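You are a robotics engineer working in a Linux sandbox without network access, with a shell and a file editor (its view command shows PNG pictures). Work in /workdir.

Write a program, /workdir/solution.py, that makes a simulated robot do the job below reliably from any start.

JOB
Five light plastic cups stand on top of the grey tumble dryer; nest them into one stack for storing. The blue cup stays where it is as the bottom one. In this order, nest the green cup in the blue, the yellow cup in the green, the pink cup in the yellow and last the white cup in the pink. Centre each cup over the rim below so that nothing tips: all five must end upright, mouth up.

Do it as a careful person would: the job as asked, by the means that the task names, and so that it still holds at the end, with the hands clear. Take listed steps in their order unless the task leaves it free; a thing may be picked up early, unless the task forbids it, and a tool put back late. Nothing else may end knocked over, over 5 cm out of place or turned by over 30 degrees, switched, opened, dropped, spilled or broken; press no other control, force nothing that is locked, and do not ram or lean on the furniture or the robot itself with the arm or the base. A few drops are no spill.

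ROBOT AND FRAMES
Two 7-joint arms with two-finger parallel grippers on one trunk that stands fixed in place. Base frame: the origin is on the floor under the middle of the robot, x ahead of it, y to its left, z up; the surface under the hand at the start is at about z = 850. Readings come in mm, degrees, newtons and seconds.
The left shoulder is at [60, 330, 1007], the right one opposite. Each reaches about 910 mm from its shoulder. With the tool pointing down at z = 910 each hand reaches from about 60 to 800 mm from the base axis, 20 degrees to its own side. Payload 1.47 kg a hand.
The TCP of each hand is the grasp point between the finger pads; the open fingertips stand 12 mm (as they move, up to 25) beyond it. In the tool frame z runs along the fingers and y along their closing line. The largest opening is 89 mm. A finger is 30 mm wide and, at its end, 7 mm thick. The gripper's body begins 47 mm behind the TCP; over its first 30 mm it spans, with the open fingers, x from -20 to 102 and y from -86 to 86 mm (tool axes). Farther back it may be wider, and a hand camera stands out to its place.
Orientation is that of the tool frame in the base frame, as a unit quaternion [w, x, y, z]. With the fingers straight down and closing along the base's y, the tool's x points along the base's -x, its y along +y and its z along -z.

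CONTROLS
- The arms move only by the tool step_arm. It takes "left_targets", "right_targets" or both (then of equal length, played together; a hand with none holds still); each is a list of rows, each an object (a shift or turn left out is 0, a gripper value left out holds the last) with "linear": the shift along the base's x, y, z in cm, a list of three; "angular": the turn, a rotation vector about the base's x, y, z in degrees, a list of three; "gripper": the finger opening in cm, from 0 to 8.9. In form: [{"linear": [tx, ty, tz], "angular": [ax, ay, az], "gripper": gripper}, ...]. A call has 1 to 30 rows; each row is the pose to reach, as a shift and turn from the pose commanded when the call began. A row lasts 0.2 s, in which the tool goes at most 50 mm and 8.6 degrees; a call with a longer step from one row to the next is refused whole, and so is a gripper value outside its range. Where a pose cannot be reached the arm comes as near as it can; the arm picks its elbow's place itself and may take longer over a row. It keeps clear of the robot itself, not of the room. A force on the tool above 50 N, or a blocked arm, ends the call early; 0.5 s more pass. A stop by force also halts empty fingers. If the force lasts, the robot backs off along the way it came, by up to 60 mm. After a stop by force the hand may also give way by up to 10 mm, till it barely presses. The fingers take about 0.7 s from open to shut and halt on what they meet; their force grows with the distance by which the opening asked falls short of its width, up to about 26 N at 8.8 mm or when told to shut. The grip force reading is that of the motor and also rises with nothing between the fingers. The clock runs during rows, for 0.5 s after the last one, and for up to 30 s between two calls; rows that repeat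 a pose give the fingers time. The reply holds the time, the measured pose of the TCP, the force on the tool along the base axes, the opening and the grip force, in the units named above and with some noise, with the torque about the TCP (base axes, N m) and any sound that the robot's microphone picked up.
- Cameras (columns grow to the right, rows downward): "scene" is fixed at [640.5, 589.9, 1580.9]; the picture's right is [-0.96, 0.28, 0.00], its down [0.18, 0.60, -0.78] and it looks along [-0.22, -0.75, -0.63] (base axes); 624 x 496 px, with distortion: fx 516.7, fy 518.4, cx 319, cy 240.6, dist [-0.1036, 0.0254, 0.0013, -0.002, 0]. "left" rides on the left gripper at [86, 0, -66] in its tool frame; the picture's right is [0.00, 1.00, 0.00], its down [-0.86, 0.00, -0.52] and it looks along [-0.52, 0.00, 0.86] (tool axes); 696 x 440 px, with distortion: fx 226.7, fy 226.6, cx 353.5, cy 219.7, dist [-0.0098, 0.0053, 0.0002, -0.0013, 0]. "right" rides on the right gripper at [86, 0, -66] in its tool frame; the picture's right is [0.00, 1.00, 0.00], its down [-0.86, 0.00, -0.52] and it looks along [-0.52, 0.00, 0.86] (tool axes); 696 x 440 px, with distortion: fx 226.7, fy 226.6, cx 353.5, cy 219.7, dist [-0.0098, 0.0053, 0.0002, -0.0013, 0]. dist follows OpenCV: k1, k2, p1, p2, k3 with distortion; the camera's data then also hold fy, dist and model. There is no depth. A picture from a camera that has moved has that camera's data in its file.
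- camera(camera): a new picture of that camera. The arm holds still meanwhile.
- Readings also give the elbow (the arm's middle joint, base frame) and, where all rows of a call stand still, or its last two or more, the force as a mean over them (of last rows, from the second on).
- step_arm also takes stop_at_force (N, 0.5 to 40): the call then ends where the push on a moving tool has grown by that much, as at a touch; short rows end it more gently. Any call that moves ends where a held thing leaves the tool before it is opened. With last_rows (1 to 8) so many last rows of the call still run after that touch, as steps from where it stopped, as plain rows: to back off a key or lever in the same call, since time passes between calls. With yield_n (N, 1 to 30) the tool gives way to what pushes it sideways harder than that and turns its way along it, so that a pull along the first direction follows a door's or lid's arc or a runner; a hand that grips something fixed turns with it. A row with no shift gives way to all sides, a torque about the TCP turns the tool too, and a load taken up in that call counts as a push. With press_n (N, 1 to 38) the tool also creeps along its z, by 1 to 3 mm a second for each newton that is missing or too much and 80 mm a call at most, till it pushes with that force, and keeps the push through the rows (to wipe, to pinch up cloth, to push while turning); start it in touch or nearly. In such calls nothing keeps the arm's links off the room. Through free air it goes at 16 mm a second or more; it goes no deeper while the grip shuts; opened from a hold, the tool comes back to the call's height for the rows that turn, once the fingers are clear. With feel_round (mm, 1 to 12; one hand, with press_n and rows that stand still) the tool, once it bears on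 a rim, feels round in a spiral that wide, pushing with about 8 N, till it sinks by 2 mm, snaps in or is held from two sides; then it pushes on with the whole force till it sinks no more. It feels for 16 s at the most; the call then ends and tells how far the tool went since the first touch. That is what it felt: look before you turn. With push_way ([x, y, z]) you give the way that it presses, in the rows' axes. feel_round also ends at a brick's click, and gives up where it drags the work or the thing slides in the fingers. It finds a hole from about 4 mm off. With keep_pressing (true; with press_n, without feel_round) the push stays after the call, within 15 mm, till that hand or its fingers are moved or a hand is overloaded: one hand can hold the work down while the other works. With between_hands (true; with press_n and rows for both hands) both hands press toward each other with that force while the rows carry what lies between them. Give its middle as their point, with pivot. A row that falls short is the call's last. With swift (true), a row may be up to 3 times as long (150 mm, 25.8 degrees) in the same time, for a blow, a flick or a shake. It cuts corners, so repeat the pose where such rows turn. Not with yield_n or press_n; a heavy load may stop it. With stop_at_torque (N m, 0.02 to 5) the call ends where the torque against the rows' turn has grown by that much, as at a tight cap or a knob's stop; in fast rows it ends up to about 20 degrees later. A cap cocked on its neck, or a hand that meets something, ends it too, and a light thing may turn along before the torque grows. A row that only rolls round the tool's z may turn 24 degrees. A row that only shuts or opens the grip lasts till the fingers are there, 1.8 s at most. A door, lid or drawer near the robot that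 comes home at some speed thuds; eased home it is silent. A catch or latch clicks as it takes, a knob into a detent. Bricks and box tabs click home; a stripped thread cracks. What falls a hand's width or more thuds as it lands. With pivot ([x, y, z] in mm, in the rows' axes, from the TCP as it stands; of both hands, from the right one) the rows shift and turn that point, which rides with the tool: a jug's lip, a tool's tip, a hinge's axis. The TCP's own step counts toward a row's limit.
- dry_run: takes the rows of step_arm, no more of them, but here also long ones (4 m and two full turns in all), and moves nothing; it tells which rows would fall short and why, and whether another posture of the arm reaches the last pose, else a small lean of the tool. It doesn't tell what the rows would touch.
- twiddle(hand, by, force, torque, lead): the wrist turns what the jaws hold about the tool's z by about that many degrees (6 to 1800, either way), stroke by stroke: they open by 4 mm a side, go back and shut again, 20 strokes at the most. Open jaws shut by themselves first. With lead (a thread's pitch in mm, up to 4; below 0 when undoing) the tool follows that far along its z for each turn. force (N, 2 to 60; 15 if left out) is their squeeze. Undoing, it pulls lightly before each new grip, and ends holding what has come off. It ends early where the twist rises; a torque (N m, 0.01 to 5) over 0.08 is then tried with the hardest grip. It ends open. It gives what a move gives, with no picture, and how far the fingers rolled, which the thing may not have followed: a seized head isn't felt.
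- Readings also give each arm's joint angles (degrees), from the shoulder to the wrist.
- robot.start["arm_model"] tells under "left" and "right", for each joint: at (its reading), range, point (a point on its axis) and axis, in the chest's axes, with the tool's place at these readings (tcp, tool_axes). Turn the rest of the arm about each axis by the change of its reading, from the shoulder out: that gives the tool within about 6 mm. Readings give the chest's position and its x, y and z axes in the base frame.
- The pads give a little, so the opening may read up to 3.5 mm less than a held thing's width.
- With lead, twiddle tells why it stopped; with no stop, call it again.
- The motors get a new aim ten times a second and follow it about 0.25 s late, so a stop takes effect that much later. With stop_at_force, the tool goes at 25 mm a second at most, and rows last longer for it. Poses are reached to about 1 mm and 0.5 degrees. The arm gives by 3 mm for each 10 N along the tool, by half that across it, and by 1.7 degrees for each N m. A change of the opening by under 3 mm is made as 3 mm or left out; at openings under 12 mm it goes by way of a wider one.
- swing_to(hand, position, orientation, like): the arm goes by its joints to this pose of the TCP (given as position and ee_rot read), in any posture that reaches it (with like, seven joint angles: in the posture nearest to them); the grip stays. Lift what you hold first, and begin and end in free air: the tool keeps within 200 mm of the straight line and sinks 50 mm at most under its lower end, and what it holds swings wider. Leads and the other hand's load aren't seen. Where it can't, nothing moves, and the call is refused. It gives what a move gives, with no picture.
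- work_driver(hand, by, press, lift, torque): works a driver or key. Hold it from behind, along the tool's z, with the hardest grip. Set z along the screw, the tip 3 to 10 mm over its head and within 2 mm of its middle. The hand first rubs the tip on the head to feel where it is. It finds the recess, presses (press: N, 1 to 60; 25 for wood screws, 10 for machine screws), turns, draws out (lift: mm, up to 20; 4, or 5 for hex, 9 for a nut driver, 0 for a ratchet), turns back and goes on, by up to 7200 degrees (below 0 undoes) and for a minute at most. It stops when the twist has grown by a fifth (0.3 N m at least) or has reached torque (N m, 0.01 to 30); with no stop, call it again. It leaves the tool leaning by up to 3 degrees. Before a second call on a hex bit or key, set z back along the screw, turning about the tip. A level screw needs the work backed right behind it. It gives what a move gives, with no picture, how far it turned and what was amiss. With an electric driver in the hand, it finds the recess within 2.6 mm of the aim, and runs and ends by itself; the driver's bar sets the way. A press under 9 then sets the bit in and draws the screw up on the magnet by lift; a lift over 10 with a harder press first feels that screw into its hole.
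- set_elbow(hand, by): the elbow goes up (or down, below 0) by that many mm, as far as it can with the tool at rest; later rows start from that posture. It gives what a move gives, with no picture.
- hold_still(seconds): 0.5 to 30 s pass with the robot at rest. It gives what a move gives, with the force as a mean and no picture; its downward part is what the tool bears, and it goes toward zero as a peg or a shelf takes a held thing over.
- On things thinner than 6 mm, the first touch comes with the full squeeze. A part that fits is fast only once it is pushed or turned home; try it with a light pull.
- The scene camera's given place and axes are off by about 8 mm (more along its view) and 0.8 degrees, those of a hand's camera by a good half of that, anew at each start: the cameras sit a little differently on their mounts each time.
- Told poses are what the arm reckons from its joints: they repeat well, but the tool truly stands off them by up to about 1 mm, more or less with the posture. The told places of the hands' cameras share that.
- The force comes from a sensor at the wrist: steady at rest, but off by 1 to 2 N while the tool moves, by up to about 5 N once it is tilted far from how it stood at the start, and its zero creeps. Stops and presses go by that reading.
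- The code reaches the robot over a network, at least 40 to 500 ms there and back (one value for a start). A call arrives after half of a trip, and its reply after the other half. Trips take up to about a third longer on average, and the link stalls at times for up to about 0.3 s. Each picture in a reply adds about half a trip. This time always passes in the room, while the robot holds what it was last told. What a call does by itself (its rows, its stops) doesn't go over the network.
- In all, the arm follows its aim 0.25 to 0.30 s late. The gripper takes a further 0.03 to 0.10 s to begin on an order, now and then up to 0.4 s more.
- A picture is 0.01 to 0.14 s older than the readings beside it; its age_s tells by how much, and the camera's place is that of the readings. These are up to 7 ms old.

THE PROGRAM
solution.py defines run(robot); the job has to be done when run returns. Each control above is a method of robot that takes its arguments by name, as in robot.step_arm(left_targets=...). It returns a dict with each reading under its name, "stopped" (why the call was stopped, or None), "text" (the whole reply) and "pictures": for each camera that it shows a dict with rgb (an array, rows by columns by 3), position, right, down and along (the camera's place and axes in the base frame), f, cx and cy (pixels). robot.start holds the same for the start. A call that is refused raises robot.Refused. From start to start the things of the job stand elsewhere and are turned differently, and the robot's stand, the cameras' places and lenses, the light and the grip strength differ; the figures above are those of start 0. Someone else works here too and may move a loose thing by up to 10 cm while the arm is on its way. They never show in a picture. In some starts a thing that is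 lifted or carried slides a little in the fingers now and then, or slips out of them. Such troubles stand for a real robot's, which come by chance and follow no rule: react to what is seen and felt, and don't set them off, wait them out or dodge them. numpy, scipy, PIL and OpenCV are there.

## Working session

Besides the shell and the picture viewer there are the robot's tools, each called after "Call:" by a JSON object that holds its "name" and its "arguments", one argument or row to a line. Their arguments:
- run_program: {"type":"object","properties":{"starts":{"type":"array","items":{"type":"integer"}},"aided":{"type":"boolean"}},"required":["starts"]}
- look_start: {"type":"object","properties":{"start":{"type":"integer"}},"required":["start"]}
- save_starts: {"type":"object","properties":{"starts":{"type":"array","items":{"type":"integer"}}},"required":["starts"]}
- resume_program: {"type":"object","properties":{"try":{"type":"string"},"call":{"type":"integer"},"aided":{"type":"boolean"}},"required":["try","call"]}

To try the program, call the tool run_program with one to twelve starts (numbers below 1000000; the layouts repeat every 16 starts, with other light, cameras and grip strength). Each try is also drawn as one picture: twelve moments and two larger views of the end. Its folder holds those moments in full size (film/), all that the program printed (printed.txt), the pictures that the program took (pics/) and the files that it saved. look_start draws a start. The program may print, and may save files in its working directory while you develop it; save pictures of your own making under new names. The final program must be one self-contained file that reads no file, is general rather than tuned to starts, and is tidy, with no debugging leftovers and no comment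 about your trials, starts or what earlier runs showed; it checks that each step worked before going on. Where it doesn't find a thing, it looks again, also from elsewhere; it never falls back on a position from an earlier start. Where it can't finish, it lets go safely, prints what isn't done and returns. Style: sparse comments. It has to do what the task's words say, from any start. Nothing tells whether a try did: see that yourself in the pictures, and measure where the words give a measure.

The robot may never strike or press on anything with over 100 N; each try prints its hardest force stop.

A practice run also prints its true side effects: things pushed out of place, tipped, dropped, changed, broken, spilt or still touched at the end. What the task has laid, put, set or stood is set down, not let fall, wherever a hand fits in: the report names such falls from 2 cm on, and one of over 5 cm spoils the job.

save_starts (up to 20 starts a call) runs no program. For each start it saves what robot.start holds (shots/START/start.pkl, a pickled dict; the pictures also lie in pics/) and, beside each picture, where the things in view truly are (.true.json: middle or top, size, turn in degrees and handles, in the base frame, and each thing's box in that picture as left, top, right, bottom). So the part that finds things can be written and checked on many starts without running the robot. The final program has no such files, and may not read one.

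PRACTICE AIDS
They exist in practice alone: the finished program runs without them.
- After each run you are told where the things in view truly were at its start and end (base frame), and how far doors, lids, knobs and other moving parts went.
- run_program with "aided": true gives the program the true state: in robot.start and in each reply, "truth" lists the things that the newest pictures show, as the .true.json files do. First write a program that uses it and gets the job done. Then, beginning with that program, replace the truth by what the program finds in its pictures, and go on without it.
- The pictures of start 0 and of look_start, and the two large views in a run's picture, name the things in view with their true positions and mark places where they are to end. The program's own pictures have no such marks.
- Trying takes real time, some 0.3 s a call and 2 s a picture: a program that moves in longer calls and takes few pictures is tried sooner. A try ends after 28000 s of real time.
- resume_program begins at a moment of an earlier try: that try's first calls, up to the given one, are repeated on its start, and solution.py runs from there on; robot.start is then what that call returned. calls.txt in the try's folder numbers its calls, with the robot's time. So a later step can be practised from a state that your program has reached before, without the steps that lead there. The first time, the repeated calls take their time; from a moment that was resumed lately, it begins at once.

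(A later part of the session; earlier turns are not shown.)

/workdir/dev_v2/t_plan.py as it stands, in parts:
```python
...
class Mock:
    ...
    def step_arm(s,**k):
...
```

Call:
{"name": "resume_program", "arguments": {
  "try": "018_start10",
  "call": 84,
  "aided": true
}}

```text
start 10: the program crashed; ended at 171 s after 3 calls; force stops 0; side effects: green cup tipped; green cup is still touched; picture: runs/019_start10/film.png
truly, at the start (base frame, mm): rinsing cup middle [778.0, 88.0, 894.0], turned -104.0 degrees; rinsing cup middle [715.0, -35.0, 894.0], turned -45.0 degrees; rinsing cup middle [597.0, 36.0, 894.0], turned 136.0 degrees; rinsing cup middle [905.0, -109.0, 894.0], turned 163.0 degrees; rinsing cup middle [694.0, -197.0, 894.0], turned -162.0 degrees
truly, at the end (base frame, mm): rinsing cup middle [486.0, -19.0, 884.0], turned -171.0 degrees; rinsing cup middle [715.0, -35.0, 894.0], turned -45.0 degrees; rinsing cup middle [597.0, 36.0, 894.0], turned 136.0 degrees; rinsing cup middle [905.0, -109.0, 894.0], turned 163.0 degrees; rinsing cup middle [694.0, -197.0, 894.0], turned -162.0 degrees; tumble dryer start button middle [455.0, 136.0, 760.0], slid to -0.0 (shut 0.0, open 2.0); tumble dryer power button middle [560.0, 136.0, 760.0], slid to -0.0 (shut 0.0, open 2.0); tumble dryer program dial middle [715.0, 144.0, 776.0], turned to -0.0 degrees (shut 0.0, open 315.0); tumble dryer water tank middle [898.0, 62.0, 768.0], slid to 0.0 (shut 0.0, open 200.0)
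truly, parts that move: tumble dryer power button slides from 0 (shut) to 2 (open) mm: -0 at the start, -0 to -0 on the way, -0 at the end; tumble dryer start button slides from 0 (shut) to 2 (open) mm: -0 at the start, -0 to -0 on the way, -0 at the end; tumble dryer program dial turns from 0 (shut) to 315 (open) degrees: -0 at the start, -0 to -0 on the way, -0 at the end; tumble dryer water tank slides from 0 (shut) to 200 (open) mm: 0 at the start, 0 to 0 on the way, 0 at the end
Traceback (most recent call last):
  File "solution.py", line 15, in run
    shot("start")
    ~~~~^^^^^^^^^
  File "solution.py", line 11, in shot
    p = np.array(q["right_position"])
                 ~^^^^^^^^^^^^^^^^^^
KeyError: 'right_position'
```

```bash
cd /workdir && cat > solution.py <<'E'
import numpy as np, cv2
def run(robot):
    ims = []
    def shot(tag, r):
        row = []
        for c in ("right", "left", "scene"):
            q = robot.camera(camera=c)
            row.append(cv2.resize(q["pictures"][c]["rgb"][..., ::-1], (696, 440)))
        t = [x for x in q.get("truth", []) if x["name"] == "rinsing cup"]
        p = np.array(r["right_position"])
        t = min(t, key=lambda x: np.linalg.norm(np.array(x["centre"]) - p))
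        print(tag, r["right_position"], r["right_grip_width"], r["right_grasp_force"], r["right_wrist_force"], t["centre"], t.get("tilt"))
        ims.append(np.hstack(row))
    shot("start", robot.start)
    for k in range(6):
        r = robot.step_arm(right_targets=[{"linear": [0, 0, z]} for z in (0.3, 0.7, 1.0)])
        print(r["stopped"])
        shot(k, r)
    cv2.imwrite("probe.png", np.vstack(ims[::2]))
E
```

```text
(no output)
```

Call:
{"name": "resume_program", "arguments": {
  "try": "018_start10",
  "call": 84,
  "aided": true
}}

```text
start 10: the program ran to its end; ended at 183 s after 27 calls; force stops 0; side effects: green cup tipped; green cup is still touched; picture: runs/020_start10/film.png
truly, at the start (base frame, mm): rinsing cup middle [778.0, 88.0, 894.0], turned -104.0 degrees; rinsing cup middle [715.0, -35.0, 894.0], turned -45.0 degrees; rinsing cup middle [597.0, 36.0, 894.0], turned 136.0 degrees; rinsing cup middle [905.0, -109.0, 894.0], turned 163.0 degrees; rinsing cup middle [694.0, -197.0, 894.0], turned -162.0 degrees
truly, at the end (base frame, mm): rinsing cup middle [486.0, -18.0, 943.0], turned -171.0 degrees; rinsing cup middle [715.0, -35.0, 894.0], turned -45.0 degrees; rinsing cup middle [597.0, 36.0, 894.0], turned 136.0 degrees; rinsing cup middle [905.0, -109.0, 894.0], turned 163.0 degrees; rinsing cup middle [694.0, -197.0, 894.0], turned -162.0 degrees; tumble dryer start button middle [455.0, 136.0, 760.0], slid to -0.0 (shut 0.0, open 2.0); tumble dryer power button middle [560.0, 136.0, 760.0], slid to -0.0 (shut 0.0, open 2.0); tumble dryer program dial middle [715.0, 144.0, 776.0], turned to -0.0 degrees (shut 0.0, open 315.0)
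truly, parts that move: tumble dryer start button slides from 0 (shut) to 2 (open) mm: -0 at the start, -0 to -0 on the way, -0 at the end; tumble dryer power button slides from 0 (shut) to 2 (open) mm: -0 at the start, -0 to -0 on the way, -0 at the end; tumble dryer program dial turns from 0 (shut) to 315 (open) degrees: -0 at the start, -0 to -0 on the way, -0 at the end; tumble dryer water tank slides from 0 (shut) to 200 (open) mm: 0 at the start, 0 to 0 on the way, 0 at the end
start [491.1, -48.5, 886.4] 73.2 18.6 [-1.3, 0.0, -0.4] [486.0, -19.0, 884.0] 86
None
0 [490.8, -48.5, 895.7] 73.2 18.5 [-1.0, -0.1, -1.0] [486.0, -19.0, 893.0] 86
None
1 [491.1, -48.2, 906.0] 73.2 18.5 [-0.9, 0.2, -0.9] [486.0, -19.0, 903.0] 86
None
2 [491.3, -48.1, 915.7] 73.2 18.3 [-1.4, -0.3, -0.7] [486.0, -19.0, 913.0] 86
None
3 [491.5, -48.2, 926.3] 73.2 18.6 [-1.0, 0.0, -1.2] [487.0, -18.0, 923.0] 86
None
4 [490.9, -48.0, 935.7] 73.2 18.2 [-1.4, -0.1, -0.9] [486.0, -18.0, 933.0] 86
None
5 [490.9, -48.0, 945.8] 73.2 18.1 [-1.3, 0.0, -1.1] [486.0, -18.0, 943.0] 86
```

```bash
cd /workdir && cat > solution.py <<'E'
import numpy as np, cv2
def run(robot):
    ims = []
    def shot(tag, r):
        row = []
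        for c in ("right", "left", "scene"):
            q = robot.camera(camera=c)
            row.append(cv2.resize(q["pictures"][c]["rgb"][..., ::-1], (696, 440)))
        t = [x for x in q.get("truth", []) if x["name"] == "rinsing cup"]
        p = np.array(r["right_position"])
        t = min(t, key=lambda x: np.linalg.norm(np.array(x["centre"]) - p))
        print(tag, r["right_position"], r["right_grip_width"], r["right_grasp_force"], r["right_wrist_force"], t["centre"], t.get("tilt"))
        ims.append(np.hstack(row))
    shot("start", robot.start)
    s = np.linspace(0, 1, 7)[1:]
    r = robot.step_arm(right_targets=[{"linear": [0, 0, float(6 * z * z * (3 - 2 * z))]} for z in s])
    print(r["text"])
    shot("after", r)
    cv2.imwrite("probe.png", np.vstack(ims))
E
```

```text
(no output)
```

Call:
{"name": "resume_program", "arguments": {
  "try": "018_start10",
  "call": 84,
  "aided": true
}}

```text
start 10: the program ran to its end; ended at 174 s after 7 calls; force stops 0; side effects: green cup tipped; green cup is still touched; picture: runs/021_start10/film.png
truly, at the start (base frame, mm): rinsing cup middle [778.0, 88.0, 894.0], turned -104.0 degrees; rinsing cup middle [715.0, -35.0, 894.0], turned -45.0 degrees; rinsing cup middle [597.0, 36.0, 894.0], turned 136.0 degrees; rinsing cup middle [905.0, -109.0, 894.0], turned 163.0 degrees; rinsing cup middle [694.0, -197.0, 894.0], turned -162.0 degrees
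truly, at the end (base frame, mm): rinsing cup middle [486.0, -18.0, 943.0], turned -171.0 degrees; rinsing cup middle [715.0, -35.0, 894.0], turned -45.0 degrees; rinsing cup middle [597.0, 36.0, 894.0], turned 136.0 degrees; rinsing cup middle [905.0, -109.0, 894.0], turned 163.0 degrees; rinsing cup middle [694.0, -197.0, 894.0], turned -162.0 degrees; tumble dryer start button middle [455.0, 136.0, 760.0], slid to -0.0 (shut 0.0, open 2.0); tumble dryer power button middle [560.0, 136.0, 760.0], slid to -0.0 (shut 0.0, open 2.0); tumble dryer program dial middle [715.0, 144.0, 776.0], turned to -0.0 degrees (shut 0.0, open 315.0)
truly, parts that move: tumble dryer start button slides from 0 (shut) to 2 (open) mm: -0 at the start, -0 to -0 on the way, -0 at the end; tumble dryer power button slides from 0 (shut) to 2 (open) mm: -0 at the start, -0 to -0 on the way, -0 at the end; tumble dryer program dial turns from 0 (shut) to 315 (open) degrees: -0 at the start, -0 to -0 on the way, -0 at the end; tumble dryer water tank slides from 0 (shut) to 200 (open) mm: 0 at the start, 0 to 0 on the way, 0 at the end
start [491.1, -48.5, 886.4] 73.2 18.6 [-1.3, 0.0, -0.4] [486.0, -19.0, 884.0] 86
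t: 172.8
left_position: [402.0, 269.7, 1291.8]
left_ee_rot: [0.106, 0.855, -0.196, 0.468]
left_wrist_force: [-0.6, 0.3, -0.3]
left_moment: [-0.03, -0.07, -0.01]
left_grip_width: 88.8
left_grasp_force: 0.1
left_joint angles: [-20.0, -55.4, 6.6, 130.0, 44.1, 61.5, -45.5]
left_elbow: [-137.0, 252.1, 1216.1]
right_position: [491.1, -48.3, 946.2]
right_ee_rot: [-0.086, 0.753, -0.646, -0.091]
right_wrist_force: [-1.2, 0.1, -0.9]
right_moment: [-0.01, -0.16, -0.05]
right_grip_width: 73.2
right_grasp_force: 18.5
right_joint angles: [-9.8, 7.5, 39.5, 115.7, 10.5, 53.3, 104.5]
right_elbow: [142.9, -309.9, 1292.1]
right joints allow a turn about the tool's z of: [70.0, -320.0]
chest position: [-0.1, -0.0, 1007.0]
chest axes: [[1.0, 0.0, 0.0], [0.0, 1.0, 0.0], [0.0, 0.0, 1.0]]
after [491.1, -48.3, 946.2] 73.2 18.5 [-1.2, 0.1, -0.9] [486.0, -18.0, 943.0] 86
```

```bash
cd /workdir && cut -c1-230 runs/018_start13/log.txt | grep -E "find|gripped|carry|STOP|INJECT|set down|SETBACK|slip" | grep -v "changed by" | sed 's/the commanded pose is now the//' | cut -c1-170; for s in 1 8 12; do echo == $s; grep -E "find|gripped|carry|INJECT|slip" runs/018_start$s/log.txt | sed -E 's/\[[0-9]+ [0-9]+s\] //; s/array//g' | awk '{ if ($1=="carry") printf "%s %s; ", $1,$2; else if ($1=="gripped") printf "g%s ",$2; else if ($1=="INJECT") printf "\n%s; ", $0; else printf "%s; ", $0 }'; echo; done
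```

```text
[0 0s] find white 0.81 (array([ 826. , -261.5, 850. ]), 'standing', array([-0., 0., 1.]))
[29 61s] gripped 73.1 69.2
[33 64s] carry nest [ 15.7 -19.3 -6.4 13.2 746.2 -86.9] [0.4] [154. 49. 30. 274. 355. 57. 76. 39.]
[34 66s] STOP stopped in row 8 (right hand): the held thing left the tool;  at [399.6, 270.4, 1290.1] [636.2, -49.4, 997.4] grip before (0.0, 19.1)
[34 66s] SETBACK the right hand was stopped: stopped in row 8 (right hand): the held thing left the tool;  measured one
[42 77s] find green 0.88 (array([694.9, -37. , 880. ]), 'lying', array([0.8, 0.5, 0.1]))
[55 109s] gripped 72.4 69.2
[56 111s] INJECT drop green [684.8 -22.3 937.5]
[56 111s] SETBACK the left hand was stopped: injected drop
[71 132s] find green 0.85 (array([698.8, -36.8, 880. ]), 'lying', array([0.8, 0.6, 0.1]))
[84 173s] gripped 72.1 69.2
[88 174s] carry lay [-36.3 -63.1 40.9 21.3 651.9 28.5] [0.3] [ 47. 30. 29. 162. 276. 41. 32. 37.]
[96 188s] set down [-0.6 0.2 0.6]
[110 221s] find white 0.39 (array([ 881.8, -181.8, 850. ]), 'standing', array([ 0., -0., 1.]))
[113 230s] gripped 72.8 69.2
[117 232s] carry stand [ 65.3 6.8 -18.9 20.6 615.5 31.1] [1.5] [ 79. 35. 31. 158. 332. 37. 36. 37.]
[125 246s] set down [0.7 0.7 0.2]
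[143 276s] gripped 72.8 69.2
[147 278s] carry nest [ 17.7 -14. 3.1 7.2 746.4 -86.9] [0.4] [183. 49. 32. 271. 356. 64. 73. 39.]
[148 281s] STOP stopped in row 6 (right hand): the held thing left the tool;  at [427.0, 249.3, 1278.8] [630.0, -45.9, 991.1] grip before (0.0, 20.1)
[148 281s] SETBACK the right hand was stopped: stopped in row 6 (right hand): the held thing left the tool;  measured one
[156 291s] find green 0.94 (array([617. , -33.1, 880. ]), 'lying', array([0.3, 1. , 0.1]))
[168 325s] gripped 73.1 69.2
[172 327s] slip? [-2.6 -0.3 -1.6] [-1. 0.3 -0.7] True
[172 327s] carry stand [-55. 60.5 -15.8 -68.8 611. -1.7] [1.9] [ 44. 40. 57. 171. 320. 61. 21. 38.]
[177 336s] slip? [-1. -0.3 -0.3] [-2.6 4.2 -0.2] True
[180 343s] set down [-0.2 0.1 -0.2]
[197 371s] gripped 71.8 69.2
[201 373s] carry nest [ 17.9 -9. -9.5 -25.7 746.5 -86.9] [0.4] [204. 58. 32. 283. 352. 46. 71. 39.]
[202 375s] STOP stopped in row 5 (right hand): the held thing left the tool;  at [435.4, 263.5, 1281.5] [630.4, -54.9, 1002.5] grip before (0.0, 4.6)
[202 375s] SETBACK the right hand was stopped: stopped in row 5 (right hand): the held thing left the tool;  measured one
[210 385s] find green 0.93 (array([645.3, 16.3, 880. ]), 'lying', array([0.6, 0.8, 0.1]))
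[219 415s] gripped 68.2 64.1
[223 417s] carry lay [121.2 -1.8 13.2 1.6 640.2 -40.4] [0.] [ 66. 33. 45. 121. 301. 25. 60. 40.]
[231 430s] set down [0.7 0.2 0.6]
[248 465s] gripped 73.5 69.2
[252 466s] slip? [ 0.1 -0.5 -1.9] [-1. -0.5 -2. ] True
[252 466s] carry stand [ 58.8 3.4 8.2 -17.4 615.4 27.1] [1.4] [ 90. 32. 42. 189. 321. 54. 46. 31.]
[254 474s] STOP stopped in row 11 (right hand): the held thing left the tool; the commanded pose is now th at [435.3, 263.6, 1281.5] [614.3, 24.9, 1005.0] grip before (0.
[254 474s] SETBACK the right hand was stopped: stopped in row 11 (right hand): the held thing left the tool;  measured one
[266 489s] find green 0.92 (array([723.1, 44.4, 880. ]), 'lying', array([0.8, 0.6, 0.1]))
[281 537s] gripped 66.5 61.8
[285 539s] carry lay [ 117.2 -161. -157.5 -26.2 629.4 -55.4] [3.5] [ 74. 33. 22. 115. 302. 31. 34. 36.]
[290 547s] slip? [-1.5 4.5 1.7] [ 0. 0.1 -1.1] False
[293 554s] set down [0.6 0. 0.4]
[315 592s] gripped 73.1 69.2
[316 594s] STOP stopped in row 6 (right hand): the held thing left the tool;  at [435.4, 263.5, 1281.6] [594.3, 8.4, 944.5] grip before (0.1, 5.7)
[316 594s] SETBACK the right hand was stopped: stopped in row 6 (right hand): the held thing left the tool;  measured one
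[324 606s] find green 0.91 (array([626.6, -47.7, 880. ]), 'lying', array([-0.5, 0.9, 0.1]))
[333 630s] gripped 73.1 69.2
[337 632s] carry stand [ 61.8 -11.1 -10.9 -23.5 614.6 18. ] [1.5] [ 92. 38. 31. 122. 312. 49. 45. 39.]
[345 646s] set down [-0. 0.4 0.2]
== 1
find white 0.91 (([ 739.2, -278.4, 850. ]), 'standing', ([-0., 0., 1.])); g73.3 carry nest; 
INJECT drop green [614.8 67. 956.2]; find green 0.89 (([668.4, 102.2, 880. ]), 'lying', ([ 1. , -0.1, 0.1])); g65.7 carry lay; g73.3 slip? [ 1.4 1. -2.7] [ 1.5 1.4 -2.5] True; carry stand; g71.4 carry nest; g72.6 carry nest; 
INJECT drop yellow [ 628.1 -52.5 1027.4]; find yellow 0.93 (([588. , 33.7, 880. ]), 'lying', ([-0.5, 0.9, 0.1])); g73.0 slip? [ 2.5 -0.9 -1.7] [ 2. 1.2 -1.3] True; carry stand; g72.6 carry nest; g73.3 carry nest; 
INJECT drop pink [718.6 164.3 911.9]; find pink 0.92 (([772. , 164.8, 880.1]), 'lying', ([ 0.9, -0.3, 0.1])); g66.1 slip? [ 2.6 0.9 -1.8] [ 0.1 0.1 -0.5] True; carry lay; slip? [0. 2.9 1.5] [ 0.1 -0. 0.6] False; g73.0 carry stand; g72.6 carry nest; g73.0 carry nest; 
INJECT drop white [ 643.1 -93.7 1110.4]; find white 0.85 (([590.9, 0.2, 880.1]), 'lying', ([-0.5, 0.9, 0.1])); g73.7 carry stand; slip? [1.1 5. 0.4] [ 1. 2.5 -0.1] True; g73.0 carry nest; 
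== 8
find white 0.9 (([ 534.1, -160.2, 850. ]), 'standing', ([-0., 0., 1.])); g72.1 carry nest; 
INJECT drop green [583.8 54.1 974.6]; find green 0.84 (([497. , 53.2, 880.1]), 'lying', ([-0.5, -0.8, 0.1])); g66.0 carry lay; g73.6 carry stand; g72.8 carry nest; g72.1 carry nest; 
INJECT drop yellow [478.1 29.4 921.2]; find yellow 0.92 (([511.3, 79.2, 880. ]), 'lying', ([0.6, 0.8, 0.1])); g72.4 carry stand; g73.3 carry nest; g72.8 carry nest; 
INJECT drop pink [ 672.1 -106.6 1005.5]; find pink 0.95 (([ 785.5, -132.2, 880. ]), 'lying', ([ 0.9, -0.5, 0.1])); g65.6 carry lay; g73.3 carry stand; g72.4 carry nest; g72.8 carry nest; 
INJECT drop white [506.5 -35.7 957.8]; find white 0.9 (([490.2, -48.9, 880. ]), 'lying', ([1. , 0.2, 0.1])); g66.5 carry lay; g72.8 carry stand; g71.6 carry nest; 
== 12
find white 0.89 (([ 527.2, -195.3, 850. ]), 'standing', ([0., 0., 1.])); g73.2 carry nest; 
INJECT drop green [571.9 68.6 964.8]; find green 0.85 (([601.9, 88.7, 880. ]), 'lying', ([ 1. , -0.2, 0.1])); g73.2 carry lay; slip? [-0.4 0.6 -0.1] [-0.3 0.1 0.7] True; g73.2 slip? [-0.7 0.9 -0.9] [-0.9 0.7 -2.6] False; carry stand; g73.2 carry nest; g73.2 carry nest; 
INJECT drop yellow [ 563.9 -40.4 1031.2]; find yellow 0.95 (([ 669.8, -161.2, 880. ]), 'lying', ([ 0.7, -0.7, 0.1])); g64.5 carry lay; g73.2 slip? [-0.6 -0.3 -2. ] [-1. 0.2 -2.3] True; carry stand; slip? [ 0.2 -1. -0.9] [-0.3 -2. -0. ] False; g73.2 carry nest; g73.2 carry nest; 
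INJECT drop pink [ 590.6 129.9 1072.5]; find pink 0.95 (([727.4, 67.3, 880.1]), 'lying', ([ 0.8, -0.6, 0.1])); g66.3 carry lay; g73.5 slip? [-0.7 -0.2 -2. ] [-0.3 0.4 -2.5] True; carry stand; g72.9 carry nest; g72.9 carry nest; 
INJECT drop white [ 551.5 -55.3 1135.6]; find white 0.83 (([542.8, 59.4, 880.1]), 'lying', ([-0.1, 1. , 0.1])); g72.3 carry stand; g72.3 carry nest; 
```

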